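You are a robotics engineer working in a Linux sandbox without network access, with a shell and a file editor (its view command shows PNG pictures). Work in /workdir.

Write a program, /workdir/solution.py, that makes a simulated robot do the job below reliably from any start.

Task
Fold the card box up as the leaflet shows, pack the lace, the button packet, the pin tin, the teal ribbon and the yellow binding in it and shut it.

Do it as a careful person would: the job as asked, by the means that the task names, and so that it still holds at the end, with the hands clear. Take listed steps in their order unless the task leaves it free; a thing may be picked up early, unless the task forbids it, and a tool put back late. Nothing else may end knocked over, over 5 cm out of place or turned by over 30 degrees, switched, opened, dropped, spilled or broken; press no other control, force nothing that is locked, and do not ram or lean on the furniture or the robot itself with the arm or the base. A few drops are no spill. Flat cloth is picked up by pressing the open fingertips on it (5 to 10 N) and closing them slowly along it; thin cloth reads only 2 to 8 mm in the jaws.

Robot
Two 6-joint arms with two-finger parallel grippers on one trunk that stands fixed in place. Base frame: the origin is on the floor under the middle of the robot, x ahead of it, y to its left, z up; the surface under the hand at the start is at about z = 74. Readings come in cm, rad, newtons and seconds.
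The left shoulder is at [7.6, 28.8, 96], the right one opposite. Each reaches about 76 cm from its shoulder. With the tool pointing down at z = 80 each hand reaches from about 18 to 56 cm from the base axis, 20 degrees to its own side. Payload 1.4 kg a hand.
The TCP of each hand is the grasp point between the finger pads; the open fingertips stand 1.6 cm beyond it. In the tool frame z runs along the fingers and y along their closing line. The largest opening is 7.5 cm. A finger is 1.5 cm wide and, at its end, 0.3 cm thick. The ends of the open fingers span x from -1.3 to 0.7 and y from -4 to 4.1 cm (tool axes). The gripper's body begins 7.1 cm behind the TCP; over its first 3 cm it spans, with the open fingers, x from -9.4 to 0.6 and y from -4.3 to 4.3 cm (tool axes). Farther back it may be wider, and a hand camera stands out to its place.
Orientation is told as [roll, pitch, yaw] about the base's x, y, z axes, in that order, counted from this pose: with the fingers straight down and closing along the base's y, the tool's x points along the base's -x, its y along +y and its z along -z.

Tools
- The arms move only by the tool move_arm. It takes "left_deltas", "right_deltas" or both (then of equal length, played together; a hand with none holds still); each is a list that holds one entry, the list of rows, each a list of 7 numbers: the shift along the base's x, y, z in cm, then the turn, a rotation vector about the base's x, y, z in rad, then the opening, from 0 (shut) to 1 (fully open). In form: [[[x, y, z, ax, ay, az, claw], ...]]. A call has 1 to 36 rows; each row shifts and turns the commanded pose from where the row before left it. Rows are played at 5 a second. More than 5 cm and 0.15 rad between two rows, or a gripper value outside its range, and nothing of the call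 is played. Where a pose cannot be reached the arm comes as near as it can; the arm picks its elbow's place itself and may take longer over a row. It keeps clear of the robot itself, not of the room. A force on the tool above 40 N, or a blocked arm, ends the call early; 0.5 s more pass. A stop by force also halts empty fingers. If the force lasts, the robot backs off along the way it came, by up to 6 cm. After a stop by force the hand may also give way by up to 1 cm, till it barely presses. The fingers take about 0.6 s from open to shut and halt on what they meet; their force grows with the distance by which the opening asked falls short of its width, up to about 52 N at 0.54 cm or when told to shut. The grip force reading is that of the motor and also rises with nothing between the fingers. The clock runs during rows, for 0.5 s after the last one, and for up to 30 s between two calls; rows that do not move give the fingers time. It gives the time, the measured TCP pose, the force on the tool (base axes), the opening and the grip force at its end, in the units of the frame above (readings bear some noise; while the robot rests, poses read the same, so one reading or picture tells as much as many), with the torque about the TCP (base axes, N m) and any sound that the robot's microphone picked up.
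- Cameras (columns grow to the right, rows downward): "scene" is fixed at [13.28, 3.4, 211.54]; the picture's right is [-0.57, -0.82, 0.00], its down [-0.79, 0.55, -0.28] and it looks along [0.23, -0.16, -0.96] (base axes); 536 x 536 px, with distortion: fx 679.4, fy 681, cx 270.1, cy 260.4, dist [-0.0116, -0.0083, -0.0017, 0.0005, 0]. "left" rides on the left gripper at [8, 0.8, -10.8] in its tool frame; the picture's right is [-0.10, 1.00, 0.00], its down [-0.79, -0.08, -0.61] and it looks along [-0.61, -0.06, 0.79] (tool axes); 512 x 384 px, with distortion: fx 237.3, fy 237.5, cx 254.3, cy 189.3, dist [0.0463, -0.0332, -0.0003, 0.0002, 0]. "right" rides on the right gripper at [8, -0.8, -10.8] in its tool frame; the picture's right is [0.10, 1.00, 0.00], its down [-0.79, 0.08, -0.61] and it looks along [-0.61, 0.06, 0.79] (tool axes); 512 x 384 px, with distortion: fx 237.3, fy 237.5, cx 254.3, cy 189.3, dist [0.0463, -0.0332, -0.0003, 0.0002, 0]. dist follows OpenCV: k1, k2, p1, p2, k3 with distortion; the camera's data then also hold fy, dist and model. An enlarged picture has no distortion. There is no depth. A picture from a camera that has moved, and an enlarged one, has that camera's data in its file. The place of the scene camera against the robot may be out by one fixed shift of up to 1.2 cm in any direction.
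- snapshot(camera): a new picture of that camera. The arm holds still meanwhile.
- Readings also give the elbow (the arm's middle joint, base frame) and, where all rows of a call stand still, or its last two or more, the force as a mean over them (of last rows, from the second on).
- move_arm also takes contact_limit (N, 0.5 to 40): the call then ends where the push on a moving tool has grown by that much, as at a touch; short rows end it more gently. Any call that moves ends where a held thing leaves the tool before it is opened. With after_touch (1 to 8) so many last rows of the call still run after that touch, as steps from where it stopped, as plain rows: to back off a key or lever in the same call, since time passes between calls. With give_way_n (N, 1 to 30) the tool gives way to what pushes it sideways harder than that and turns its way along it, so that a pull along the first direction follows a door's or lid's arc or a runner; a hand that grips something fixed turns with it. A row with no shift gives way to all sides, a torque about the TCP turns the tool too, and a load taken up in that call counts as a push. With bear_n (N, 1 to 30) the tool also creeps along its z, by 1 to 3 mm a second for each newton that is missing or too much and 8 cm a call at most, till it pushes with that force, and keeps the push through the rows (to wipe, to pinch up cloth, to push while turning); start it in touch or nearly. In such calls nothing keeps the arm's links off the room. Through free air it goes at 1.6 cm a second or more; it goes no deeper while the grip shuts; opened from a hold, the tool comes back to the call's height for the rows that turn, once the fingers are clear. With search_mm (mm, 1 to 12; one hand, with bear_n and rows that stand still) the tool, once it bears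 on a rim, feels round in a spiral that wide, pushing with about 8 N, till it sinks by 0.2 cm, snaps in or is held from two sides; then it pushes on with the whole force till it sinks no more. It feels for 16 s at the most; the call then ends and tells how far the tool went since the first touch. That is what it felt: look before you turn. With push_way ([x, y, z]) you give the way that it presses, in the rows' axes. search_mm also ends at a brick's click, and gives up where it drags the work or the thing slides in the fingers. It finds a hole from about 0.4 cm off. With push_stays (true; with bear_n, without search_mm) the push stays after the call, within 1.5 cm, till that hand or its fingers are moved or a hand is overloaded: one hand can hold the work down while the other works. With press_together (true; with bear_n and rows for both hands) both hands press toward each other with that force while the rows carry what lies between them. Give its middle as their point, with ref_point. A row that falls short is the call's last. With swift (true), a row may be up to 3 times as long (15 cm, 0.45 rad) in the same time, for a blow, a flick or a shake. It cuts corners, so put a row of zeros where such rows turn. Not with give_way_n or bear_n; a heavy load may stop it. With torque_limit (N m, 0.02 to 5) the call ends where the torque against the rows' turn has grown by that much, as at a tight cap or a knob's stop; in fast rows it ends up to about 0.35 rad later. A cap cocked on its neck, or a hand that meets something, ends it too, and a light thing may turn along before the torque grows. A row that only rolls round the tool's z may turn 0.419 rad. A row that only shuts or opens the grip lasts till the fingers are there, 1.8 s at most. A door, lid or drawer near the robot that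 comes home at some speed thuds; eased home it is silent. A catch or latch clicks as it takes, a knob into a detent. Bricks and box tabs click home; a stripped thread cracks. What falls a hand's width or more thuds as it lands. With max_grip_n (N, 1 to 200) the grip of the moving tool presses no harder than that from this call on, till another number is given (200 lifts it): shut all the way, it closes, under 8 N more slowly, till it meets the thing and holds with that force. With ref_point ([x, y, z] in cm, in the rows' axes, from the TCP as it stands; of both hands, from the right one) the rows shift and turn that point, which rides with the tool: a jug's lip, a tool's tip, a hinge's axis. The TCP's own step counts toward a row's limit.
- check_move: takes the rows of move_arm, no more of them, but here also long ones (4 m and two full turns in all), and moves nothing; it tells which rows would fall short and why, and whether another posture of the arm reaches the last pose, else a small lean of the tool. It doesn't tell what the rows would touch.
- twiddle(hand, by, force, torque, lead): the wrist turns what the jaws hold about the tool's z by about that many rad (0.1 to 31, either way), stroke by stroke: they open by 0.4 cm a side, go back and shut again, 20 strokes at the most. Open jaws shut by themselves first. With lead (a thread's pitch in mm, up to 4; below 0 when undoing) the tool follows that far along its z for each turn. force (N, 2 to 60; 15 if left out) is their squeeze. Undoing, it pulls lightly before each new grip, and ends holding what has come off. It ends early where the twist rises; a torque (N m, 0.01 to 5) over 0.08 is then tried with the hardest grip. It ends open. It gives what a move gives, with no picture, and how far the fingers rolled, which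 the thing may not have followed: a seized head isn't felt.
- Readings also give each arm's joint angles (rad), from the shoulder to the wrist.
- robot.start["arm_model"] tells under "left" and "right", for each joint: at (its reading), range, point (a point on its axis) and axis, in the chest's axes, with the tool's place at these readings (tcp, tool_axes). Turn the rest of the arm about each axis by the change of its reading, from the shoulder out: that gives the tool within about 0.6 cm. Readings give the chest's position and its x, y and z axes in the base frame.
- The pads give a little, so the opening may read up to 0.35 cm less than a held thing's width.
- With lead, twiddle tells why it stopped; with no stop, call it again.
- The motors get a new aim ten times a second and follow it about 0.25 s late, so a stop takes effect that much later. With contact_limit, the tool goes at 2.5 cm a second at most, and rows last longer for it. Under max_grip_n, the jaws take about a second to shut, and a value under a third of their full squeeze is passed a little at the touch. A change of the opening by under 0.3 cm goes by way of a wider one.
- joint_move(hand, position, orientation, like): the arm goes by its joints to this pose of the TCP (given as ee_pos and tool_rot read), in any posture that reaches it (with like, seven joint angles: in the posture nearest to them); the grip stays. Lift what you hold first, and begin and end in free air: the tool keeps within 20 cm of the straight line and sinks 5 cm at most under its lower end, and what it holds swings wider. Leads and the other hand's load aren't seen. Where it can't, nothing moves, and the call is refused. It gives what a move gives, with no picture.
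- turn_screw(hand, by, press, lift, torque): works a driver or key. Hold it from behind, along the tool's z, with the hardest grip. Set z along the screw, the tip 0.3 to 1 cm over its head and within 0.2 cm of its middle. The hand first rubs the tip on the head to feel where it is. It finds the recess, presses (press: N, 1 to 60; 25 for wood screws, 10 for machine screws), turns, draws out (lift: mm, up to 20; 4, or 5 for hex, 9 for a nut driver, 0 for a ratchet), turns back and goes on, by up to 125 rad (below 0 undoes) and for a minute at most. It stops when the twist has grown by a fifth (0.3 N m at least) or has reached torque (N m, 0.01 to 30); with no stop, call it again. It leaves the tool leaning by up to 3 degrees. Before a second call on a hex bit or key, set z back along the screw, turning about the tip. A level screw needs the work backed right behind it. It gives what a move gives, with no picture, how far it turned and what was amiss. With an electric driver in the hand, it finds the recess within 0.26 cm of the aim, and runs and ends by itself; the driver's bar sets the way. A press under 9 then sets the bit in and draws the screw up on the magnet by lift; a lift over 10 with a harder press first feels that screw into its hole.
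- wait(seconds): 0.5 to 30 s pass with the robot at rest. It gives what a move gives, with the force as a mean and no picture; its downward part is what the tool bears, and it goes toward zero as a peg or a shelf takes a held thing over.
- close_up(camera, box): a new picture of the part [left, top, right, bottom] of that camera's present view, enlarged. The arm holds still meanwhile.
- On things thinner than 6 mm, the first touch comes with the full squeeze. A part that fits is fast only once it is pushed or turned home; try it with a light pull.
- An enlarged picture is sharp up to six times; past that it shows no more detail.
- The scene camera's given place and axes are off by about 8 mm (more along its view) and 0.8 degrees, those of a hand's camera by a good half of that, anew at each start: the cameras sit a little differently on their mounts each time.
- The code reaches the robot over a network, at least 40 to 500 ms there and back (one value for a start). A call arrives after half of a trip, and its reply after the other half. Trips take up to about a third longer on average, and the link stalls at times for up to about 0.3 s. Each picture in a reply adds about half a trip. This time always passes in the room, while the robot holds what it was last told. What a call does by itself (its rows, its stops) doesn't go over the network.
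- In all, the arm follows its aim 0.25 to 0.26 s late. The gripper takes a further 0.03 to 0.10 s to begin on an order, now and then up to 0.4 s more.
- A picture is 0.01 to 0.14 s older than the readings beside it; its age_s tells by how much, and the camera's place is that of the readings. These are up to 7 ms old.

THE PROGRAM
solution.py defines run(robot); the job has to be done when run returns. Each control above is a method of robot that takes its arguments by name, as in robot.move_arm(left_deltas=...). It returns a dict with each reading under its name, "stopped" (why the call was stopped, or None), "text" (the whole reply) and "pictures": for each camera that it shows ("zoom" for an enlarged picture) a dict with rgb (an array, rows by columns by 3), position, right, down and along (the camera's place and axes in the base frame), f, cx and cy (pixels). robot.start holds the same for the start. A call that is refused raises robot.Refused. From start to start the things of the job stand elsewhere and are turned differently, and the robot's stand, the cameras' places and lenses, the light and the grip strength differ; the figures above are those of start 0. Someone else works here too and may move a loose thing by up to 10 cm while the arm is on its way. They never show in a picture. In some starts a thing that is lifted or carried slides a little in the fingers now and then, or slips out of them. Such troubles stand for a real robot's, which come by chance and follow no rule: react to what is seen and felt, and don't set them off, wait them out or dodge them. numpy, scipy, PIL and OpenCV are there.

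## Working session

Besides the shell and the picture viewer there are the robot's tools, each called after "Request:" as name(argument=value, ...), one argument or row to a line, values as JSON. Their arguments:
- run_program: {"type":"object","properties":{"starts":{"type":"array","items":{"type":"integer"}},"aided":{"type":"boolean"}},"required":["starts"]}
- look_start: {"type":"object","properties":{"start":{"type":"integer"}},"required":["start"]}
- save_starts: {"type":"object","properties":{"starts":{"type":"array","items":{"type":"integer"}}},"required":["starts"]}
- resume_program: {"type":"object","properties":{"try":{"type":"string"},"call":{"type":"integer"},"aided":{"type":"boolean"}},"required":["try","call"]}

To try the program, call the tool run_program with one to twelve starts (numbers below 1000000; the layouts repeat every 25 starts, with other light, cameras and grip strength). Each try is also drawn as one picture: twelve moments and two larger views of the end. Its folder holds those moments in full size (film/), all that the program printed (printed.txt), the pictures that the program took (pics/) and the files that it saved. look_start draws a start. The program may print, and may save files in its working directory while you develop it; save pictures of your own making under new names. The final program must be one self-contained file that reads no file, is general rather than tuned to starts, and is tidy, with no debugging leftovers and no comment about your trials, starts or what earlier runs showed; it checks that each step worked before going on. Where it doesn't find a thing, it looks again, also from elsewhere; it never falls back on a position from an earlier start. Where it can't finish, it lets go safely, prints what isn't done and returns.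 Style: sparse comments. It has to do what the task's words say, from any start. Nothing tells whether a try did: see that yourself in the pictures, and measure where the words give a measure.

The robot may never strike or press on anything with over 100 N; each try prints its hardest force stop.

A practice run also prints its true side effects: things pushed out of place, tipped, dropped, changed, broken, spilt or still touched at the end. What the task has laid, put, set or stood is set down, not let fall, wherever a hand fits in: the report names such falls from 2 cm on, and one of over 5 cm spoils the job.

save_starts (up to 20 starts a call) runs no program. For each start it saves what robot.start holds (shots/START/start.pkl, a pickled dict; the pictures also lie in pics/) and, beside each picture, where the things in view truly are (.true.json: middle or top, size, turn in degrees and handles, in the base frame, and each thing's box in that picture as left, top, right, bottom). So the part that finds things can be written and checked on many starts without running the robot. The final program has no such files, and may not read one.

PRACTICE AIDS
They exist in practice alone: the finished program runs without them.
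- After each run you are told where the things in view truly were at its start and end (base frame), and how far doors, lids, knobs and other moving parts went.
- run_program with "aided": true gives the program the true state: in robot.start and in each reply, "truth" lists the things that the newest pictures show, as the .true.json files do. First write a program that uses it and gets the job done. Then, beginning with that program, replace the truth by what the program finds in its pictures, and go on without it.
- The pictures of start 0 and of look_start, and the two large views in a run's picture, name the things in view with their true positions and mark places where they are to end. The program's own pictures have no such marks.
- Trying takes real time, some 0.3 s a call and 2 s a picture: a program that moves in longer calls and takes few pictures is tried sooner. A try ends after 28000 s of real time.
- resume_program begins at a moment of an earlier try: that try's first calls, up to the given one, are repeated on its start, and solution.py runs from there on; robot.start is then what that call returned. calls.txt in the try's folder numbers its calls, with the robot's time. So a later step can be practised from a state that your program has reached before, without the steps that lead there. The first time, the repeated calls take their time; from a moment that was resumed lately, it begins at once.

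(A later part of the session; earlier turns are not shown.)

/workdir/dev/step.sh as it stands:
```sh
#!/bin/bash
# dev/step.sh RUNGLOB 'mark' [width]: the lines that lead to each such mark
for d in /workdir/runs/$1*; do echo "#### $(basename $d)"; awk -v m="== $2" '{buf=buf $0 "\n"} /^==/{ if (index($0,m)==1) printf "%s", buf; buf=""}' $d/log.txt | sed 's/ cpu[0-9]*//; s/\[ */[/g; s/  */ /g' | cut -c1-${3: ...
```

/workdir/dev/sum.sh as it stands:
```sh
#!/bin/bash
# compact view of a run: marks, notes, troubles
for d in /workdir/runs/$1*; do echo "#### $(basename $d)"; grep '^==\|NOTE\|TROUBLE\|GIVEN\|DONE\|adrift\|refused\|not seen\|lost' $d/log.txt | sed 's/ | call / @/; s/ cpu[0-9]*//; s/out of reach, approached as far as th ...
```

```bash
cd /workdir; dev/step.sh 097_start18 roll_front 130 | head -12; for s in 8 14 17; do dev/sum.sh 097_start$s 112; done
```

```text
#### 097_start18
pair right hold [0.39 5.4 1.9 ] [-0. -0.47 -0.88] room 3.4 merit 4.1
pin l tip [0.28 5.7 -0.13] F [-0.39 0.01 -21.33] w0.00 lag0.13 9.8 (37.8 -8.5 -1) F43? I3 T1
 . r tip [-4.34 -6.18 8.9 ] F [-0.12 2.88 -0.34] w5.93 lag0.03 1.2 (37.8 -8.5 -1) F91 I22 T12
 . r tip [-4.41 -5.63 8.01] F [-0.38 3.4 -4.11] w5.93 lag0.03 1.1 (37.8 -8.5 -1) F92 I33 T20
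 . r tip [-4.53 -4.97 6.58] F [-0.48 2.86 -7.04] w5.92 lag0.03 1.1 (37.8 -8.5 -1) F92 I59 T46
 . r tip [-4.53 -4.58 5.57] F [-0.57 3.36 -11.97] w5.92 lag0.06 1.8 (37.8 -8.5 -1) F92 I80 T62
 . r tip [-4.53 -4.57 5.03] F [-0.79 4.99 -21.39] w5.94 lag0.09 3.2 (37.8 -8.5 -1) F92 I93 T55
 look13 mis 0.00 off [0.45 0.6 ] 1.1 fF+14
== roll_front front | call 536 t994 (37.8 -8.5 -1) nW84 fW84? nF83 fF85 nB83? fB88? F51 I45 nw1
pair right hold [0.39 5.4 1.9 ] [-0. -0.47 -0.88] room 3.4 merit 4.1
pin l tip [-0.01 5.85 -0.22] F [-0.29 -0.02 -21.41] w0.00 lag0.13 9.7 (37.8 -8.5 -1) F51? I45 T29
#### 097_start8
found; cleared; cleared; cleared; cleared; cleared; cleared; slid; slid; == calibrated @415 t612 (39.1 -8.4 -1) 
== wall far wall @466 t714 (39.6 -9.0 0) nW1? fW79 fF-14 fB-14? fw1?
== wall near wall @497 t775 (40.5 -8.7 -4) nW85 fW79 nF-20 fF-14 nB-20? fB-14? fw1?
== fold_ear far back ear @525 t836 (40.5 -8.7 -4) nW85? fW76? nF-20 fF-14 nB-20 fB90? fw1?
== fold_ear near back ear @552 t891 (40.5 -8.7 -4) nW77? fW76? nF-20 fF-14 nB88 fB90? fw1?
== fold_ear near front ear @579 t949 (40.5 -8.7 -4) nW73? fW76? nF86 fF-14 nB88 fB90? fw1?
== fold_ear far front ear @607 t1010 (40.6 -8.8 -4) nW73? fW72? nF86 fF80 nB88 fB90? fw1?
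== raise_front front @650 t1085 (40.7 -8.8 -5) nW85? fW72? nF86 fF80 nB88 fB90? F45 I3 fw1?
== stand_wall near wall @665 t1114 (40.7 -8.8 -5) nW86? fW72? nF86 fF80 nB88 fB90? F45 I3 fw1?
== stand_wall far wall @680 t1139 (40.7 -8.8 -5) nW86? fW85? nF86 fF82 nB88 fB90? F44 I3 fw1?
NOTE ['heard: click, click']
== roll_front front @713 t1193 (40.7 -8.9 -5) nW89 fW89 nF90 fF90 nB88 fB90? F90 I179 fw1?
== move box @727 t1215 (40.3 -9.7 11) nW89 fW89? nF90 fF90 nB88? fB90? F90 I179 fw1?
== raise_back back @759 t1294 (40.2 -9.7 11) nW89 fW92? nF90 fF90? nB87? fB90? F90 I179 B3? L5 fl-1
== fold_wing near wing @778 t1332 (40.2 -9.7 11) nW89 fW92? nF90 fF90? nB88? fB90? F90 I179 B3? L5 nw84 fl-4
== fold_wing far wing @797 t1370 (40.1 -9.9 12) nW89 fW92? nF90 fF90? nB88? fB90? F90 I179 B36? L-2 nw84 fw84 fl
== fold_flap flap @815 t1408 (39.9 -9.7 11) nW89 fW91? nF90 fF90? nB88? fB90? F90 I179 B32? nw84 fw84 fl55
== pack lace @858 t1475 (39.9 -10.1 12) nW89 fW91? nF90 fF90? nB88? fB90? F90 I179 B32? nw84 fw84 fl55
== pack button packet @901 t1539 (39.9 -10.1 12) nW89 fW91? nF90 fF90? nB88? fB90? F90 I179 B32? nw84 fw84 fl55
== pack pin tin @943 t1596 (39.9 -10.1 12) nW89 fW91? nF90 fF90? nB88? fB90? F90 I179 B32? nw84 fw84 fl55
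== pack lace @966 t1637 (39.9 -10.1 12) nW89 fW91? nF90 fF90? nB88? fB90? F90 I179 B18? L-3 nw84 fw84 fl50
== pack teal ribbon @1006 t1690 (39.9 -10.1 12) nW89 fW91? nF90 fF90? nB88? fB90? F90 I179 B25? L-3 nw84 fw84 fl
GIVEN UP the yellow binding is not found
#### 097_start14
found; cleared; slid; == calibrated @153 t274 (39.3 -7.7 -1) 
== wall far wall @204 t370 (39.4 -7.8 -1) nW1? fW85? fF-16? fB-16? fw1
== wall near wall @253 t463 (39.7 -7.8 -2) nW88? fW85? nF-34 fF-15 nB-34? fB-16? nw1 fw1
== fold_ear far back ear @281 t523 (39.7 -7.8 -2) nW88? fW74? nF-34 fF-15 nB-34? fB89? nw1 fw1
== fold_ear near back ear @308 t579 (39.7 -7.8 -2) nW82? fW74? nF-34 fF-15? nB89? fB89? nw1 fw1
== fold_ear near front ear @335 t640 (39.7 -7.8 -2) nW75? fW74? nF83 fF-15 nB89? fB89? nw1 fw1
== fold_ear far front ear @363 t704 (39.6 -7.7 -2) nW75? fW74? nF83 fF86 nB89? fB89? nw1 fw1
== raise_front front @406 t781 (39.7 -7.7 -2) nW86? fW75? nF83 fF86 nB86? fB89? F45 I3 nw1 fw1
== stand_wall far wall @421 t815 (39.6 -7.7 -2) nW86? fW86? nF83 fF86 nB86? fB89? F45 I3 nw1 fw1
NOTE ['heard: click, click']
== roll_front front @453 t869 (39.7 -7.7 -2) nW90? fW89? nF90 fF90 nB86? fB89? F90 I179 nw1 fw1
== move box @467 t889 (39.1 -8.1 12) nW90 fW89? nF90 fF90 nB86? fB89? F90 I179 nw1
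== fold_ear near back ear @483 t922 (39.1 -8.1 12) nW90 fW89? nF90 fF90 nB96? fB89? F90 I179 nw1
== raise_back back @514 t988 (39.2 -8.2 12) nW89? fW89? nF90 fF90 nB95? fB89? F90 I179 B91? L3 nw1
== fold_wing near wing @533 t1030 (39.2 -8.1 13) nW89? fW89? nF90 fF90 nB95? fB89? F90 I179 B34? L3 nw84 fl-6
== fold_wing far wing @552 t1069 (39.1 -8.1 13) nW89? fW89? nF90 fF90 nB95? fB89? F90 I179 B34? L-2 nw84 fw84 fl
== fold_flap flap @571 t1109 (39.0 -8.1 13) nW89? fW89? nF90 fF90 nB95? fB89? F90 I179 B31? nw84 fw84 fl55
== pack lace @636 t1193 (40.4 -8.5 15) nW90 fW89 nF90? fF90? nB95? fB89? F90 I179 B31? L-1 nw84 fw84 fl55
== pack button packet @666 t1232 (40.4 -8.5 15) nW90 fW89 nF90? fF90? nB95? fB89? F90 I179 B31 L-1 nw84 fw84 fl5
== pack button packet @699 t1279 (40.4 -8.4 15) nW90 fW89 nF90? fF90? nB96? fB89? F90 I179 B31 L-1 nw84 fw84 fl5
== pack pin tin @729 t1319 (40.4 -8.4 15) nW90 fW89 nF90? fF90? nB96? fB89? F90 I179 B31? L-1 nw84 fw84 fl55
== pack teal ribbon @777 t1378 (40.1 -8.1 13) nW90 fW89? nF90? fF90? nB86? fB89? F90 I179 B30 L-1 nw84 fw84 fl55
== pack yellow binding @808 t1422 (40.1 -8.1 13) nW90 fW89 nF90? fF90? nB86? fB89? F90 I179 B30? L-1 nw84 fw84 f
== shut lid @841 t1484 (41.2 -11.8 17) nW90? fW89? nF90? fF90? nB91? fB89 F90 I179 B46 L26 nw83 fw84 fl77
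== move box @856 t1508 (39.3 -8.1 12) nW90 fW89? nF90? fF90? nB91? fB89? F90 I179 B46 L26 nw83 fw84 fl77
== pack lace @869 t1525 (39.3 -8.1 12) nW90 fW89? nF90? fF90? nB91? fB89? F90 I179 B46 L26 nw83 fw84 fl77
== pack lace @898 t1561 (39.2 -8.2 12) nW92 fW89 nF90? fF90? nB91? fB89? F90 I179 B45? L25 nw83 fw84 fl77
== shut lid @930 t1620 (40.8 -11.6 19) nW92 fW89? nF90? fF90? nB91? fB89? F90 I179 B47 L26 nw82 fw84 fl75
== move box @945 t1642 (39.3 -8.5 12) nW90 fW89 nF90? fF90? nB91? fB89? F90 I179 B46? L26 nw82 fw84 fl75
   not seen
== pack lace @954 t1659 (39.3 -8.5 12) nW90 fW89 nF90? fF90? nB91? fB89? F90 I179 B26? L18 nw82 fw84 fl74
== shut lid @987 t1720 (40.2 -12.1 15) nW89? fW89? nF90 fF90? nB91? fB89 F90 I179 B47 L26 nw77 fw84 fl83
== move box @1001 t1748 (39.0 -8.3 12) nW89 fW89? nF90 fF90? nB91? fB89? F90 I179 B46 L26 nw77 fw84 fl83
== fold_flap flap @1018 t1777 (39.0 -8.3 12) nW89 fW89? nF90 fF90? nB91? fB89? F90 I179 B44? L25 nw77 fw84 fl83
== fold_flap flap @1035 t1808 (39.0 -8.3 12) nW89 fW89? nF90 fF90? nB91? fB89? F90 I179 B44? L25 nw77 fw84 fl83
== pack teal ribbon @1049 t1827 (39.0 -8.4 12) nW89 fW89? nF90 fF90? nB96? fB89? F90 I179 B38? L23 nw77 fw84 fl8
GIVEN UP shut lid does not succeed
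#### 097_start17
found; cleared; cleared; slid; slid; == calibrated @215 t441 (39.3 -7.7 4) 
== wall far wall @236 t484 (39.3 -7.7 4) fw1
== wall far wall @257 t529 (39.5 -7.9 5) fW2? fw1
== wall far wall @310 t652 (39.4 -7.9 5) nW1? fW86? fF-14 fB-14? fw1
== wall near wall @359 t767 (39.7 -7.9 3) nW88 fW85? nF-29 fF-14 nB-29? fB-14? nw1 fw1?
== fold_ear far back ear @386 t832 (39.7 -7.9 3) nW88 fW76? nF-29 fF-14 nB-29? fB90? nw1 fw1?
== fold_ear near back ear @413 t893 (39.7 -8.0 3) nW83 fW76? nF-29 fF-14? nB88 fB90 nw1 fw1
== fold_ear near front ear @440 t960 (39.7 -8.0 4) nW75 fW76? nF85 fF-13? nB88 fB90 nw1 fw1
== fold_ear far front ear @467 t1032 (39.7 -7.9 4) nW75 fW74? nF85 fF86? nB88 fB90 nw1 fw1
== raise_front front @510 t1119 (39.9 -7.9 2) nW86? fW74? nF85 fF86? nB88 fB90? F44 I3 nw1 fw1
== stand_wall far wall @525 t1156 (39.9 -7.9 2) nW86? fW86? nF85 fF86? nB88 fB90? F44 I3 nw1 fw1
NOTE ['heard: click, click']
== roll_front front @555 t1214 (39.9 -7.9 2) nW89 fW89? nF90 fF90 nB88? fB90? F90 I179 nw1 fw1?
== move box @568 t1237 (40.1 -8.8 11) nW89 fW89? nF90 fF90 nB88? fB90? F90 I179 nw1 fw1?
== raise_back back @600 t1313 (39.9 -8.8 10) nW90? fW89? nF90 fF90 nB87? fB90? F90 I179 B37? L5 fl-1
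== fold_wing near wing @619 t1356 (39.9 -8.3 10) nW90? fW89? nF90 fF90 nB88? fB90? F90 I179 B36? L2 nw85
== fold_wing far wing @638 t1400 (39.7 -8.0 11) nW90? fW89? nF90 fF90 nB88? fB90? F90 I179 B36? L-2 nw85 fw85 fl
== fold_flap flap @657 t1446 (39.7 -8.0 11) nW90 fW89? nF90 fF90? nB88? fB90? F90 I179 B33? nw85 fw85 fl56
== pack lace @691 t1506 (39.7 -8.1 12) nW90 fW89? nF90? fF90? nB88 fB90? F90 I179 B33 nw85 fw85 fl56
NOTE ["left hand : row 2 (row 2: the arm would meet the robot's body; short by 1.0 cm and 0.017 rad)"]
NOTE ["left hand : row 1 (row 1: the arm would meet the robot's body; short by 1.1 cm and 0.0 rad)"]
NOTE ["left hand : row 1 (row 1: the arm would meet the robot's body; short by 0.9 cm and 0.0 rad)"]
NOTE ["left hand : row 1 (row 1: the arm would meet the robot's body; short by 0.3 cm and 0.0 rad)"]
adrift left [-0.07 -0.6  -3.09] [ 1.42  2.13  6.04 -8.1   0.33  0.66]
== pack button packet @708 t1535 (39.7 -8.1 12) nW90 fW89 nF90? fF90? nB88 fB90? F90 I179 B33 nw85 fw85 fl56
NOTE ["left hand : row 2 (row 2: the arm would meet the robot's body; short by 0.4 cm and 0.0 rad)"]
NOTE ["left hand : row 1 (row 1: the arm would meet the robot's body; short by 1.1 cm and 0.0 rad)"]
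NOTE ["left hand : row 1 (row 1: the arm would meet the robot's body; short by 1.0 cm and 0.0 rad)"]
NOTE ["left hand : row 4 (row 4: the arm would meet the robot's body; short by 0.3 cm and 0.0 rad)"]
NOTE ["left hand : row 1 (row 1: the arm would meet the robot's body; short by 0.5 cm and 0.0 rad)"]
adrift left [-0.59 -0.03 -2.95] [-0.87  1.96  6.07 -8.62 -0.26 -1.23]
== pack button packet @726 t1565 (39.7 -8.1 12) nW90 fW89 nF90? fF90? nB88 fB90? F90 I179 B33 nw85 fw85 fl56
NOTE ["left hand : row 2 (row 2: the arm would meet the robot's body; short by 0.4 cm and 0.017 rad)"]
NOTE ["left hand : row 1 (row 1: the arm would meet the robot's body; short by 1.0 cm and 0.0 rad)"]
NOTE ["left hand : row 1 (row 1: the arm would meet the robot's body; short by 0.9 cm and 0.0 rad)"]
NOTE ["left hand : row 2 (row 2: the arm would meet the robot's body; short by 0.3 cm and 0.0 rad)"]
NOTE ["left hand : row 1 (row 1: the arm would meet the robot's body; short by 0.4 cm and 0.0 rad)"]
adrift left [-0.45  0.27 -3.16] [-1.24  2.56  6.07 -9.25 -0.23 -1.81]
== pack button packet @744 t1595 (39.7 -8.1 12) nW90 fW89 nF90? fF90? nB88 fB90? F90 I179 B33 nw85 fw85 fl56
NOTE ["left hand : row 2 (row 2: the arm would meet the robot's body; short by 0.4 cm and 0.0 rad)"]
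NOTE ["left hand : row 1 (row 1: the arm would meet the robot's body; short by 1.0 cm and 0.0 rad)"]
NOTE ["left hand : row 1 (row 1: the arm would meet the robot's body; short by 1.0 cm and 0.0 rad)"]
NOTE ["left hand : row 2 (row 2: the arm would meet the robot's body; short by 0.4 cm and 0.0 rad)"]
adrift left [-0.25  0.01 -2.8 ] [-0.45  2.44  5.2  -7.89 -0.17 -0.65]
== pack button packet @761 t1624 (39.7 -8.1 12) nW90 fW89 nF90? fF90? nB88 fB90? F90 I179 B33 nw85 fw85 fl56
NOTE ["left hand : row 2 (row 2: the arm would meet the robot's body; short by 1.0 cm and 0.017 rad)"]
NOTE ["left hand : row 1 (row 1: the arm would meet the robot's body; short by 1.1 cm and 0.0 rad)"]
NOTE ["left hand : row 1 (row 1: the arm would meet the robot's body; short by 0.9 cm and 0.0 rad)"]
NOTE ["left hand : row 1 (row 1: the arm would meet the robot's body; short by 0.4 cm and 0.0 rad)"]
adrift left [ 0.18  0.66 -3.43] [ -1.32   4.25   5.46 -10.4   -0.43  -2.57]
== pack button packet @778 t1652 (39.7 -8.1 12) nW90 fW89 nF90? fF90? nB88 fB90? F90 I179 B33 nw85 fw85 fl56
NOTE ["left hand : row 2 (row 2: the arm would meet the robot's body; short by 0.9 cm and 0.017 rad)"]
NOTE ["left hand : row 1 (row 1: the arm would meet the robot's body; short by 0.9 cm and 0.0 rad)"]
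NOTE ["left hand : row 1 (row 1: the arm would meet the robot's body; short by 0.9 cm and 0.0 rad)"]
NOTE ["left hand : row 1 (row 1: the arm would meet the robot's body; short by 0.4 cm and 0.0 rad)"]
adrift left [-0.05  0.09 -2.85] [-0.09  2.57  5.2  -8.29  0.05 -1.08]
== pack button packet @795 t1680 (39.7 -8.1 12) nW90 fW89 nF90? fF90? nB88 fB90? F90 I179 B33 nw85 fw85 fl56
NOTE ["left hand : row 2 (row 2: the arm would meet the robot's body; short by 1.1 cm and 0.017 rad)"]
NOTE ["left hand : row 1 (row 1: the arm would meet the robot's body; short by 1.0 cm and 0.0 rad)"]
NOTE ["left hand : row 1 (row 1: the arm would meet the robot's body; short by 1.0 cm and 0.0 rad)"]
NOTE ["left hand : row 1 (row 1: the arm would meet the robot's body; short by 0.3 cm and 0.0 rad)"]
adrift left [-0.12  0.59 -3.16] [-1.6   3.15  5.58 -9.67 -0.49 -3.  ]
== pack button packet @812 t1708 (39.7 -8.1 12) nW90 fW89 nF90? fF90? nB88 fB90? F90 I179 B33 nw85 fw85 fl56
GIVEN UP pack button packet does not succeed
```

```bash
cd /workdir && wc -l src/*.py && cat src/d_fold.py
```

```text
   413 src/a_arm.py
   108 src/b_box.py
   341 src/c_see.py
   150 src/c_work.py
   440 src/d_fold.py
   167 src/e_lid.py
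   203 src/f_pack.py
   135 src/g_job.py
    97 src/z_dev.py
  2054 total


SIDES = ('near wall', 'far wall')
HOLD_FORCE = 24.0
LIFT_GAP, LIFT_ROLL = 3.5, -12.0


class Crease:
    """A crease that lies on the table, seen along it: x runs inward from it, z up. The edge to be lifted lies
    `reach` outside it, or, where that is negative, on the other side."""

    def __init__(self, box, name, along, camera, lean, reach, lead=15):
        point, out, _ = box.crease(name)
        self.out, self.reach = out * np.sign(reach), abs(reach)
        self.axis = np.cross(self.out, Z)
        self.point, self.camera, self.lean, self.lead = point + along * self.axis, camera, lean, lead

    def at(self, x, z):
        return self.point - x * self.out + z * Z

    def axes(self, roll):
        """Fingers closing across the crease; a positive roll lifts the outer one."""
        side = bearing(self.camera * self.axis) - self.camera * np.clip(self.lean / 2, -6, 6)
        return turn(self.axis, roll) @ attitude(side, side, self.lean)

    def tip(self, outer, w):
        R = self.axes(0)
        return lowest(R, outer * np.sign(R[:, 1] @ self.out) * w / 2)

    def pose(self, outer, x, z, roll, w):
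        return Pose.placing(self.tip(outer, w), self.at(x, z), self.axes(roll), w)

    def force(self, a, push, moment):
        """A push along the panel at the angle a, and what it takes to give this moment."""
        return (moment / self.reach * (Z * cos(a) - self.out * sin(a))) - push * (self.out * cos(a) + Z * sin(a))

    def on_edge(self, a, push=0.0, moment=0.0, under=0.0):
        """The outer pad pressed on the edge of the panel at the angle a: pose, fingertip and force."""
        pose = self.pose(1, -self.reach * cos(a), self.reach * sin(a) - 0.15 - under, LIFT_ROLL + 0.7 * max(0, a - 8), OPEN)
        return pose, self.tip(1, OPEN), self.force(a, push, moment)

    def arc(self, a, under=0.0):
        """The outer finger behind the panel at the angle a."""
        r = self.reach - np.interp(a, [25, 45, 75, 110, 140], [0, 0.4, 1.3, 1.4, 0.9])
        r -= max(0, self.reach - 5) * np.interp(a, [0, 60], [0, 0.22])
        x, z = -r * cos(a) - 0.15 * sin(a), max(-0.15 - under, r * sin(a) - np.interp(a, [25, 45, 75], [0.7 + under, 0.7, 0]))
        drop = np.interp(a, [22, 45, 62, 90], [0, 0.7, 0.6, 0]) * (self.reach < 5)
        w = np.interp(a, [20, 60], [OPEN, LIFT_GAP])
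        moment = np.interp(a, [0, 12, 30, 60, 135], [0, 19, 18, 19, 22]) * self.reach / (self.reach - 0.5)
        push = np.interp(a, [25, 35, 45, 60, 80], [38, 32, 24, 13, 0] if self.reach < 5 else [38, 27, 16, 0, 0]) / self.reach
        return (self.pose(1, x + 0.25 * drop, z - drop, np.interp(a, [50, 110, 140, 170], [-self.lead, 0, 0, -10]), w), self.tip(1, w),
                self.force(a, push, moment))

    def pressed(self, a, force):
        pose, tip, _ = self.arc(a)
        return pose, tip, force * (Z * cos(a + 10) - self.out * sin(a + 10))


class Hands:
    """Ways of holding and moving the box, as it was last seen."""

    def __init__(self, place):
        self.place, self.rig, self.box = place, place.rig, place.box

    def pins(self, spots, force=HOLD_FORCE, worth=lambda spot: 0, states=()):
        """Ways for an arm to pin the card down with its shut fingers, clear of the box in these states too: merit and step."""
        def ways(arm):
            for spot in [p for p in spots if p[0] > self.place.edge + 2]:
                home = bearing(arm.foot - spot)
                for camera, (toward, lean) in itertools.product((-70, -35, 0, 35, 70), [(0, 0), *itertools.product((-90, -45, 0, 45), (14, 28))]):
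                    R = attitude(home + arm.sign * camera, home - arm.sign * toward, lean)
                    step = Pose.placing(lowest(R), spot, R), lowest(R), -force * Z
                    if arm.ease(step) > 1 and (room := min(box.clearance(hand_points(step[0])) for box in (self.box, *states))) > 1.3:
                        centres, radii = (a[12:] for a in arm.bulk(step[0]))
                        room = min(room, *(box.clearance(centres, radii=radii) for box in (self.box, *states[-1:])))
                        if room > 0.3:
                            yield worth(spot) + min(room, 3) - lean / 15 - abs(camera) / 100, step
        return ways

    def grips(self, wall, places):
        """Ways for an arm to take a standing wall between its fingers: merit and step."""
        def ways(arm):
            for v, camera, lean in itertools.product(places, (-1, 1), (-24, -12, 0, 12, 24)):
                c = Crease(self.box, wall, 0, camera, lean, 4.8)
                c.point = c.point + self.box.R @ (0, v, 0)
                pose = c.pose(0, 0, 2.4, 0, max(3.5, 1.4 + 9.6 * cos(self.box.angle[wall])))
                if arm.slack(pose) > 1 and self.box.clearance(hand_points(pose), [wall]) > 0.7:
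                    yield -abs(lean) / 25, (pose, 0 * Z, 0 * Z)
        return ways

    def pair(self, works, helps, line=None):
        """The best of the works (merit, arm, key steps, plan), with one of the ways for the other hand to help."""
        best, holds, rated, retries = None, {}, [], self.place.retries
        random = np.random.default_rng(retries)
        for merit, arm, steps, plan in works:
            slack = min(map(arm.ease, steps))
            if slack > 0.2:
                rated.append((merit + min(4, slack) / 2 - 4 * max(0, 1 - slack) + 0.4 * retries * random.normal(), arm, steps, plan))
        for merit, arm, steps, plan in sorted(rated, key=lambda w: -w[0])[:30]:
            holder = self.rig.other(arm)
            if holder not in holds:
                holds[holder] = [(m + min(holder.slack(step[0]), 4) / 2 + 0.2 * retries * random.normal(), step[0], holder.sweep([step])) for m, step in helps(holder)]
            swept = arm.sweep(steps)
            for m, pose, bulk in holds[holder]:
                total = merit + m - (0 if line is None else ((pose.p - steps[0][0].p) @ line) ** 2 / 6)
                if (best is None or total > best[0]) and (room := gap(swept, bulk)) > 0.5:
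                    total -= max(0, 4 + retries - room) + 2 * max(0, 3 + retries / 2 - room)
                    if best is None or total > best[0]:
                        best = total, arm, plan, pose, room
        if best is None:
            raise Trouble('the hands cannot both reach the box')
        log('pair', best[1].name, [x for x in best[2] if not isinstance(x, Arm)] if isinstance(best[2], tuple) and len(best[2]) > 2 else '', 'hold', self.box.local(best[3].p), best[3].R[:, 2], 'room %.1f merit %.1f' % (best[4], best[0]))
        return best[1:4]

    def take(self, arm, grip):
        self.rig.travel(arm, grip.shifted(4 * Z), TABLE + 7)
        self.rig.go(arm, grip, step=2)
        self.rig.settle(arm, grip, 1)
        self.rig.squeeze(arm, 15)
        trace(arm, 0 * Z, 'took')
        arm.holding = True

    def release(self, arm):
        self.rig.send(arm, [arm.order(arm.pose.opened(4))], snap=True, hold=1)
        self.rig.let_up(arm, 5)

    def pin(self, arm, pose, force=HOLD_FORCE, brace=0.0):
        point = lowest(pose.R)
        self.rig.travel(arm, pose.shifted(2 * Z), max(TABLE + 8, self.rig.safe * (arm is self.rig.left)), 0)
        pose = self.rig.touch(arm, pose, point)
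        self.rig.send(arm, [arm.pushing(pose, point, -force * Z + k * brace) for k in (0, 1)], step=0.8, swing=0.05)
        trace(arm, point, 'pin')
        arm.holding = True

    def plan_fold(self, name, reach, lead, places, pins, keys):
        works = []
        for arm, along, camera, lean in itertools.product(self.rig.arms, places, (-1, 1), (-20, -10, 10, 20, 30)):
            c = Crease(self.box, name, along, camera, lean, reach, lead)
            works.append((-abs(lean - 8) / 12, arm, keys(c), (along, camera, lean, reach, lead)))
        return self.pair(works, pins, c.axis)

    def slide(self, goal):
        """Presses a fingertip of each hand on the flat blank and slides it to where the goal lies."""
        rig, box = self.rig, self.box
        shift, swing = goal.origin - box.origin, goal.yaw - box.yaw
        shift, swing = shift * min(1.3, 1 + 2.5 / norm(shift)), swing + np.clip(0.6 * swing, -7, 7)  # the fingers slip a little
        way = [Box(box.origin + t * shift, box.yaw + t * swing) for t in np.linspace(0, 1, int(max(norm(shift) / 2, abs(swing) / 5)) + 2)]
        paths = {}
        for arm, v in ((rig.left, 21), (rig.right, -6)):
            ways = []
            for u, lean in itertools.product((-6, -3, 0, 3, 6), (0, 12, 24)):
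                home = bearing(arm.foot - box.at(u, v))
                R = attitude(home, home, lean)
                poses = [Pose.placing(lowest(R), b.at(u, v, THICK), turn(Z, b.yaw - box.yaw) @ R) for b in way]
                inside = min(poses[0].p[0], poses[-1].p[0]) - self.place.edge
                ease = min(arm.ease((pose, lowest(R), 4 * unit(shift) - 6 * Z)) for pose in (poses[0], poses[-1]))
                ways.append((min(4, inside - 2, ease, 4 * box.clearance(hand_points(poses[0])) - 2) - lean / 20 - abs(u) / 10, poses))
            paths[arm] = max(ways, key=lambda w: w[0])[1]
        for arm, poses in paths.items():
            rig.travel(arm, poses[0].shifted(2 * Z), rig.safe)
            arm.holding = True
            level = rig.touch(arm, poses[0], lowest(poses[0].R)).p - poses[0].p
            paths[arm] = [pose.shifted(level) for pose in poses]
        pull = {arm: 3.5 * (poses[-1].p - poses[0].p) / max(2, norm(poses[-1].p - poses[0].p)) for arm, poses in paths.items()}
        rig.play({arm: [arm.pushing(poses[0], lowest(poses[0].R), -6 * Z)] +
                  [arm.pushing(pose, lowest(pose.R), pull[arm] - 6 * Z) for pose in poses] for arm, poses in paths.items()}, step=1.0, swing=0.06)
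        for arm, poses in paths.items():
            log('slid', arm.pose.p - poses[-1].p)
        rig.play({arm: [arm.pushing(arm.pose, lowest(arm.pose.R), -4 * Z), arm.order(arm.pose.shifted(0.5 * Z)), arm.order(arm.pose.shifted(4 * Z))]
                  for arm in paths}, step=1.0, swing=0.06)
        rig.left.holding = rig.right.holding = False

    def drag(self, goal):
        """Takes the box by a side wall and draws it to where the goal lies."""
        box, arm, options = self.box, self.rig.right, []
        way = [Box(box.origin + t * (goal.origin - box.origin), box.yaw + t * (goal.yaw - box.yaw)) for t in np.linspace(0, 1, 6)]
        for wall in [wall for wall in SIDES if box.angle[wall] > 55]:
            for merit, (grip, _, _) in self.grips(wall, (-2, 0, 2))(arm):
                poses = [Pose(b.at(*box.local(grip.p)), b.R @ box.R.T @ grip.R) for b in way]
                room = min([1.0] + [item.distance(hand_points(grip)) for item in self.place.items.values()])
                options.append((merit + min(3, *map(arm.slack, poses)) + 3 * room, grip, poses))
        if not options:
            raise Trouble('the box is out of reach')
        _, grip, poses = max(options, key=lambda o: o[0])
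        self.take(arm, grip)
        self.rig.go(arm, *poses, step=1.5, swing=0.08)
        self.rig.settle(arm, poses[-1], 1)
        self.release(arm)

    def set_up(self, arm, pose, hold, force=HOLD_FORCE, brace=0.0):
        """Brings the working hand over its place and pins the card with the other."""
        self.rig.travel(arm, pose.shifted(6 * Z), self.rig.safe)
        self.pin(self.rig.other(arm), hold, force, brace)

    def loosen(self, name, spots, walls, to=32, places=(-5, 0, 5)):
        """Pins a flat panel and tips the rest up by a standing wall, so that the panel's edge stays off the table."""
        rig, box = self.rig, self.box
        hinge, out, _ = box.crease(name)
        hinge, out = vec(*hinge[:2], TABLE), heading(bearing(out))

        def tipped(pose, a):
            S = turn(np.cross(Z, out), a)
            return Pose.placing(Z, hinge + S @ (pose.at(Z) - hinge), pose.R), Z, S @ Z * 2.5 * (a > 0)
        works = [(merit, arm, [tipped(grip, a) for a in (0, to / 2, to)], grip) for arm, wall in itertools.product(rig.arms, walls)
                 for merit, (grip, _, _) in self.grips(wall, places)(arm) if (hinge - grip.p) @ out > 11]
        arm, grip, hold = self.pair(works, self.pins([box.at(u, v, THICK) for u, v in spots], 20))
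        self.set_up(arm, grip, hold, 20)
        self.take(arm, grip)
        grip = arm.pose
        rig.send(arm, [arm.pushing(*tipped(grip, a)) for a in np.linspace(0, to, 6)], step=2, swing=0.08)
        trace(arm, 0 * Z, 'tipped')
        rig.go(arm, *[tipped(grip, a)[0] for a in np.linspace(to, 1, 5)], step=2, swing=0.08)
        self.release(arm)
        rig.let_up(rig.other(arm), 7)


class Tray(Hands):
    """Folds up the side walls, their ears and the double front wall."""

    def find_level(self, arm, c, pose, tip, height):
        """Brings the finger down on the table beside the panel, and sets the crease's height by it."""
        start = pose.shifted(1.3 * c.out)
        self.rig.travel(arm, start.shifted(2 * Z), TABLE + height)
        c.point = c.point + Z * (self.rig.touch(arm, start, tip).at(tip)[2] - start.at(tip)[2] + 0.08)
        trace(arm, tip, 'touch')

    def lever(self, arm, c, moment, to, under=0.0, push=8.0):
        """Presses the outer pad on the edge and takes it up till the crease gives; False if the edge slips off."""
        rig, (edge, tip, _) = self.rig, c.on_edge(0, under=under)
        if under:
            rig.travel(arm, edge.shifted(1.3 * c.out + 3 * Z), TABLE + 3)
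            rig.go(arm, edge.shifted(1.3 * c.out), step=1.0)
        else:
            self.find_level(arm, c, edge, tip, 3)
            edge = c.on_edge(0)[0]
        forces = ((0, 0), (push, 0)) if under else ((0, 4), (push, 4), (push + 1, 3), (push + 1, 2), (push, 1.2))
        rig.send(arm, [arm.pushing(edge, tip, -f * c.out - down * Z) for f, down in forces], step=0.8, swing=0.05, hold=1)
        trace(arm, tip, 'slide')
        found = (arm.pose.at(tip) - edge.at(tip)) @ c.out
        held = abs(found) < 2.2
        if held:
            c.point = c.point + found * c.out
        for angles in np.linspace(0, to, 12).reshape(4, 3):
            if held:
                rig.send(arm, [arm.pushing(*c.on_edge(a, push, moment * min(1, a / 15), under)) for a in angles], step=1.0, swing=0.06)
                trace(arm, tip, 'up')
                held = norm(arm.pose.at(tip) - c.on_edge(angles[-1], under=under)[0].at(tip)) < 2.5
        return held

    def bend(self, arm, c, start, to, under=0.0, press=0.0):
        """Gets the outer pad under the panel's edge, pushes it over to the angle, and lets it back gently."""
        rig, (first, tip, _) = self.rig, c.arc(0, under)
        if under:
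            rig.travel(arm, first.shifted(1.3 * c.out + 3 * Z), TABLE + 3)
            rig.go(arm, first.shifted(1.3 * c.out), step=1.0)
        else:
            self.find_level(arm, c, first, tip, 3)
        first = c.arc(0, under)[0]
        if start < 18:
            rig.send(arm, [arm.pushing(first, tip, -f * c.out - (0 if under else 2) * Z) for f in (1, 34 / c.reach)], step=0.8, swing=0.05, hold=1)
            trace(arm, tip, 'slide')
            found = (arm.pose.at(tip) - first.at(tip)) @ c.out + 0.25
            if c.reach < 5 and abs(found) < 1.5:
                c.point = c.point + (max(found, -0.3) if start > 11 else found) * c.out
            rig.send(arm, [arm.pushing(*c.arc(a, under)) for a in (10, 14, 18, 22, 26, 30, 35)], step=1.0, swing=0.06)
        else:
            rig.send(arm, [arm.order(first), arm.order(c.arc(25, under)[0]), arm.pushing(*c.arc(42, under))], step=1.0, swing=0.06)
        trace(arm, tip, 'lifted')
        if not rig.follow(arm, [c.arc(a, under) for a in (42, 50, 60, 72, 87, 103, 120) if a < to - 3] + [c.arc(to)] * 2):
            return rig.let_up(arm, 2)
        if press:
            off = arm.pose.p - c.arc(to)[0].p
            for f in np.linspace(8, press, 4):
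                pose, tip, force = c.pressed(135 + 1.3 * (f - 6), f)
                rig.bear(arm, pose.shifted(off), tip, force)
                trace(arm, tip, 'press')
        rig.go(arm, *[c.arc(a)[0] for a in np.linspace(to - 5, 0.7 * to - 30, 5)], step=1.2)
        rig.let_up(arm, 4)

    def loosen_far_wall(self, under):
        box = self.box
        arm, plan, hold = self.plan_fold('far wall', -23.1, 0, (-4, 0, 4), self.pins([box.at(10.8, v, THICK) for v in (-4, 0, 4)]),
                                         lambda c: [c.on_edge(0, -2), c.on_edge(0, 8), c.on_edge(16, 8, 40), c.on_edge(32, 8, 40)])
        c = Crease(box, 'far wall', *plan)
        self.set_up(arm, c.on_edge(0)[0], hold, brace=4 * c.out)
        held = self.lever(arm, c, 40, 32, under)
        if held:
            self.rig.send(arm, [arm.pushing(*c.on_edge(*step, under)) for step in ((19, 8, 20), (5, 5, 0), (4, -2, 0))], step=1.5, swing=0.08)
        self.rig.let_up(arm, 2)
        self.rig.let_up(self.rig.other(arm), 7)
        return held

    def fold_side(self, name, under=0.0, to=135, press=20):
        box, s = self.box, -1 if name.startswith('near') else 1
        pivot = max(self.place.edge, box.at(-12, 0)[0]) if s > 0 else box.at(9.15, 0)[0]
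        pins = self.pins([box.at(s * u, v, THICK) for u in (-6, -4, -2, 0) for v in (-5, 0, 5)], HOLD_FORCE,
                         lambda spot: min(4.5, abs(spot[0] - pivot)), [box.changed({name: a - box.angle[name]}) for a in (60, 90, 120, 155)])
        arm, plan, hold = self.plan_fold(name, 4.8, 14, (-5, 0, 5), pins, lambda c: [
            (c.arc(0)[0].shifted(1.3 * c.out), Z, 0 * Z), *(c.arc(a) for a in (10, 50, 90, to)), c.pressed(155, press)])
        c = Crease(box, name, *plan)
        self.set_up(arm, c.arc(0)[0], hold, brace=3 * c.out)
        self.bend(arm, c, box.angle[name], to, under, press)

    def ear_pose(self, name, a, arm, skew, lean, stretch):
        """A finger's straight edge, low behind the ear at the angle a, and how far its upper part stands before its end.
        Pushed high up, the ear would lean the wall in and dig into the card below."""
        hinge, out, normal = self.box.crease(name)
        normal = heading(bearing(normal))
        n, home, w = normal * cos(a) - out * sin(a), bearing(arm.foot - hinge), 5.0 * (skew != 0)
        middle = wrap(bearing(normal - out) + skew - home)
        R = attitude(home + np.clip(middle + wrap(bearing(n) - bearing(normal - out)), -108, 108), bearing(-n), lean)
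        R = turn(np.cross(Z, heading(home)), stretch * np.interp(abs(a - 25), [12, 45], [0, 1])) @ R
        side = -np.sign(skew)
        pusher = finger_points(1, [0])[:, 1] * side >= 0
        end, rise = R @ (0, side * w / 2, 1.6), np.interp(a, [45, 80], [0, 1.4])
        low, high = (finger_points(w, [0]) @ R.T)[pusher] - end, finger_section(R, 3.4 - rise, w)[pusher] - end
        touching = np.vstack([low, high])
        weights = np.exp(touching @ n / 0.15)
        at = hinge - normal * np.interp(a, [60, 135], [0, 1.2]) + 3.8 * (out * cos(a) + normal * sin(a)) - n * THICK / 2 - weights @ touching / weights.sum()
        rise = max(rise, -0.3 - (finger_points(w, [0]) @ R.T - end)[:, 2].min())
        return Pose(vec(*at[:2], TABLE + 1.2 + rise) - end, R, w), (high @ n).max() - (low @ n).max()

    def ear_works(self, name, arms, angles):
        works, starting = [], angles[0] < 20
        for plan in itertools.product(arms, (0, -75, 75) if starting else (0,), (0, 5, 12), (0, 15)):
            poses, overhangs = zip(*[self.ear_pose(name, a, *plan) for a in angles])
            if not starting or (max(overhangs[1:3]) < 0.1 and all(self.box.clearance(hand_points(p), [name]) > 0.35 for p in poses[1:])):
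                works.append((-plan[2] / 20 - max(overhangs[1:]) - 5 * starting * max(-0.2, *overhangs[1:3]), plan[0], [(p, Z, 0 * Z) for p in poses], plan))
        return works

    def push_ear(self, name, arm, plan, start, to):
        poses, normal = [self.ear_pose(name, a, *plan)[0] for a in np.linspace(start, to, 10)], self.box.crease(name)[2]
        overhang = 4.6 * max(0, normal[2]) * (start < 20)
        self.rig.travel(arm, poses[0].shifted(-overhang * heading(bearing(normal))), TABLE + 6.5)
        self.rig.go(arm, *poses, step=1.8)
        self.rig.settle(arm, poses[-1], 1)
        trace(arm, vec(0, 0, 1.6), 'ear')
        back = [self.ear_pose(name, a, *plan)[0] for a in np.linspace(to, 0.5 * to, 4)]
        self.rig.go(arm, *back, back[-1].shifted(4 * Z), step=2.0)

    def fold_ear(self, name):
        """A back ear is folded further, since the back wall would jam under one that points outward."""
        rig, box = self.rig, self.box
        start, behind, to = box.angle[name] - 20, *((1, 158) if 'front' in name else (-1, 170))
        pins = self.pins([box.at(u, behind * v, THICK) for u in (-4, 0, 4) for v in (4, 6)], 15)
        if start < 20:
            arm, plan, hold = self.pair(self.ear_works(name, rig.arms, (start, 13, 35, 70, 100)), pins)
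            self.set_up(arm, self.ear_pose(name, start, *plan)[0], hold, 15)
            self.push_ear(name, arm, plan, start, 100)
            rig.let_up(rig.other(arm), 7)
            start = 25
        arm, plan, hold = self.pair(self.ear_works(name, rig.arms, (start, 70, 110, to)), pins)
        self.set_up(arm, self.ear_pose(name, start, *plan)[0], hold, 15)
        self.push_ear(name, arm, plan, start, to)
        rig.let_up(rig.other(arm), 7)

    def back_pins(self, force=HOLD_FORCE):
        return self.pins([self.box.at(u, v, THICK) for u in (-4, -2, 0, 2, 4) for v in (3, 5, 7)], force)

    def stand_wall(self, name):
        """Pushes a side wall upright from outside; the friction in its crease keeps it there."""
        works = []
        for arm, v, camera, lean in itertools.product(self.rig.arms, (-4.5, -2), (-1, 1), (-24, -12, 0, 12, 24)):
            c = Crease(self.box, name, 0, camera, lean, 4.8)
            c.point = c.point + self.box.R @ (0, v, 0)
            poses = [c.pose(1, x, z, -5, 3.5) for x, z in ((-1.6 - 4.8 * max(0.25, cos(self.box.angle[name])), 3.4), (0.1, 3.4), (-0.9, 3.4), (-1.3, 7))]
            if self.box.clearance(hand_points(poses[0]), [name]) > 0.5:
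                works.append((-abs(lean) / 30 - v / 5, arm, [(pose, Z, 0 * Z) for pose in poses], (c, poses)))
        arm, (c, poses), hold = self.pair(works, self.back_pins(15))
        self.set_up(arm, poses[0], hold, 15)
        self.rig.travel(arm, poses[0], TABLE + 6.5)
        self.rig.send(arm, [arm.pushing(poses[1], c.tip(1, 3.5), -3 * c.out)], step=1.0)
        trace(arm, c.tip(1, 3.5), 'stand')
        self.rig.go(arm, *poses[2:], step=2.0)

    def wall(self, name):
        box = self.box
        under = 1.0 * (min(box.at(-13.95, v)[0] for v in (-5, 5)) < self.place.edge - 0.5)
        s, opposite = (-1, 'far wall') if name == 'near wall' else (1, 'near wall')
        if box.angle[name] < 15 and not (under and s < 0):
            if box.angle[opposite] > 55:
                self.loosen(name, [(10.7 * s, v) for v in (-4, 0, 4)], [opposite])
            elif not self.loosen_far_wall(under):
                return
        self.fold_side(name, under * (s < 0))

    def raise_front(self, name):
        box = self.box
        if box.angle[name] < 15:
            self.loosen(name, [(u, -10) for u in (-2, 0, 2)], SIDES, 36)
        arm, plan, hold = self.plan_fold(name, 10, 38, (-1.5, 1.5), self.back_pins(), lambda c: [c.arc(a) for a in (0, 30, 60, 95)])
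        c = Crease(box, name, *plan)
        self.set_up(arm, c.arc(0)[0], hold, brace=2 * c.out)
        self.bend(arm, c, box.angle[name], 95)

    def roll_front(self, name):
        """Rolls the inner wall over the ears, squeezes both walls together, and presses them home."""
        rig, box, arm = self.rig, self.box, self.rig.right
        c, front = Crease(box, name, 5.0, 1, 0, 10), box.angle[name]

        def inner(x, z, w, roll, inward=0, down=0):
            return c.pose(-1, x, z, roll, w), c.tip(-1, w), -inward * c.out - down * Z
        if box.angle['inner'] < 60:
            way = [inner(*step)[0] for step in ((-8.6, 5.2, 4, -25), (-5.5, 6.6, 4, -25), (-2.5, 8.4, 4, -18), (-0.4, 9.1, 5, -10))]
            roll = [(1.3, 9.0, 6, -8, 3.8, 2.2), (2.7, 7.9, 6, -8, 2.3, 4), (3.5, 6.3, 6, -8, 0.3, 5), (3.6, 4.8, 6, -8, -0.5, 6),
                    (3.5, 3.3, 6, -4, -1, 7), (3.2, 2.4, 4.8, -2, -1, 5)]
        else:
            way = [c.pose(1, -r * cos(a) - off * sin(a), r * sin(a) - off * cos(a), -35, OPEN)
                   for r, a, off in ((7.5, front, 1.1), (3.6, front, 1.1), (3.3, (front + 90) / 2, 0.15), (3.0, 90, 0.3))]
            roll = [(3.6, 5.6, 4.9, -35, 0, 1), (3.6, 4.3, 4.6, -28, 0, 3), (3.4, 3.2, 4.1, -15, 0, 4)]
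        roll = [inner(*step) for step in (*roll, (2.6, 1.9, 3.2, 0, -1, 3), (1.8, 1.5, 2.2, 0, 0, 1))]
        _, _, hold = self.pair([(0, arm, [(way[0], Z, 0 * Z), *roll[::2]], None)], self.back_pins())
        self.set_up(arm, way[0].shifted(3 * Z), hold)
        rig.travel(arm, way[0], TABLE + 9)
        rig.go(arm, *way)
        if rig.follow(arm, roll, limit=16):
            rig.go(arm, c.pose(0, 0.35, 1.6, 0, 0), hold=4, max_grip_n=200)
            trace(arm, 1.6 * Z, 'squeeze')
            self.press_tabs(arm)
            rig.send(arm, [arm.sent.opened(2.6)], hold=2, snap=True)
        rig.let_up(arm, 7)

    def press_tabs(self, arm):
        """With the double wall in its fingers, the hand leans its body on the wall's top till the tabs click."""
        rig, clicks, tip, body = self.rig, self.rig.clicks, 1.6 * Z, vec(-9.4, 0, -6.9)
        for force in (3, 7):
            if arm.width > 1.0:  # the tabs have caught on the floor
                rig.bear(arm, arm.pose.opened(0), tip, force * Z, hold=2)
                trace(arm, tip, 'eased')
        if arm.width < 1.4:
            rig.send(arm, [arm.sent], hold=3, max_grip_n=9)
            held = arm.pose
            leaned = [Pose.placing(tip, vec(*held.at(tip)[:2], TABLE + 1.2), turn(self.box.R @ Y, lean) @ held.R) for lean in (12, 20, 24)]
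            rig.go(arm, *leaned, step=1, swing=0.06)
            for force in (6, 12, 18, 24, 30, 34):
                if self.place.tabs + rig.clicks - clicks >= 2 or not rig.bear(arm, leaned[-1], body, -force * Z):
                    break
                trace(arm, body, 'push %d' % force)
            rig.go(arm, leaned[-1], step=1.5)
        self.place.tabs += rig.clicks - clicks
```

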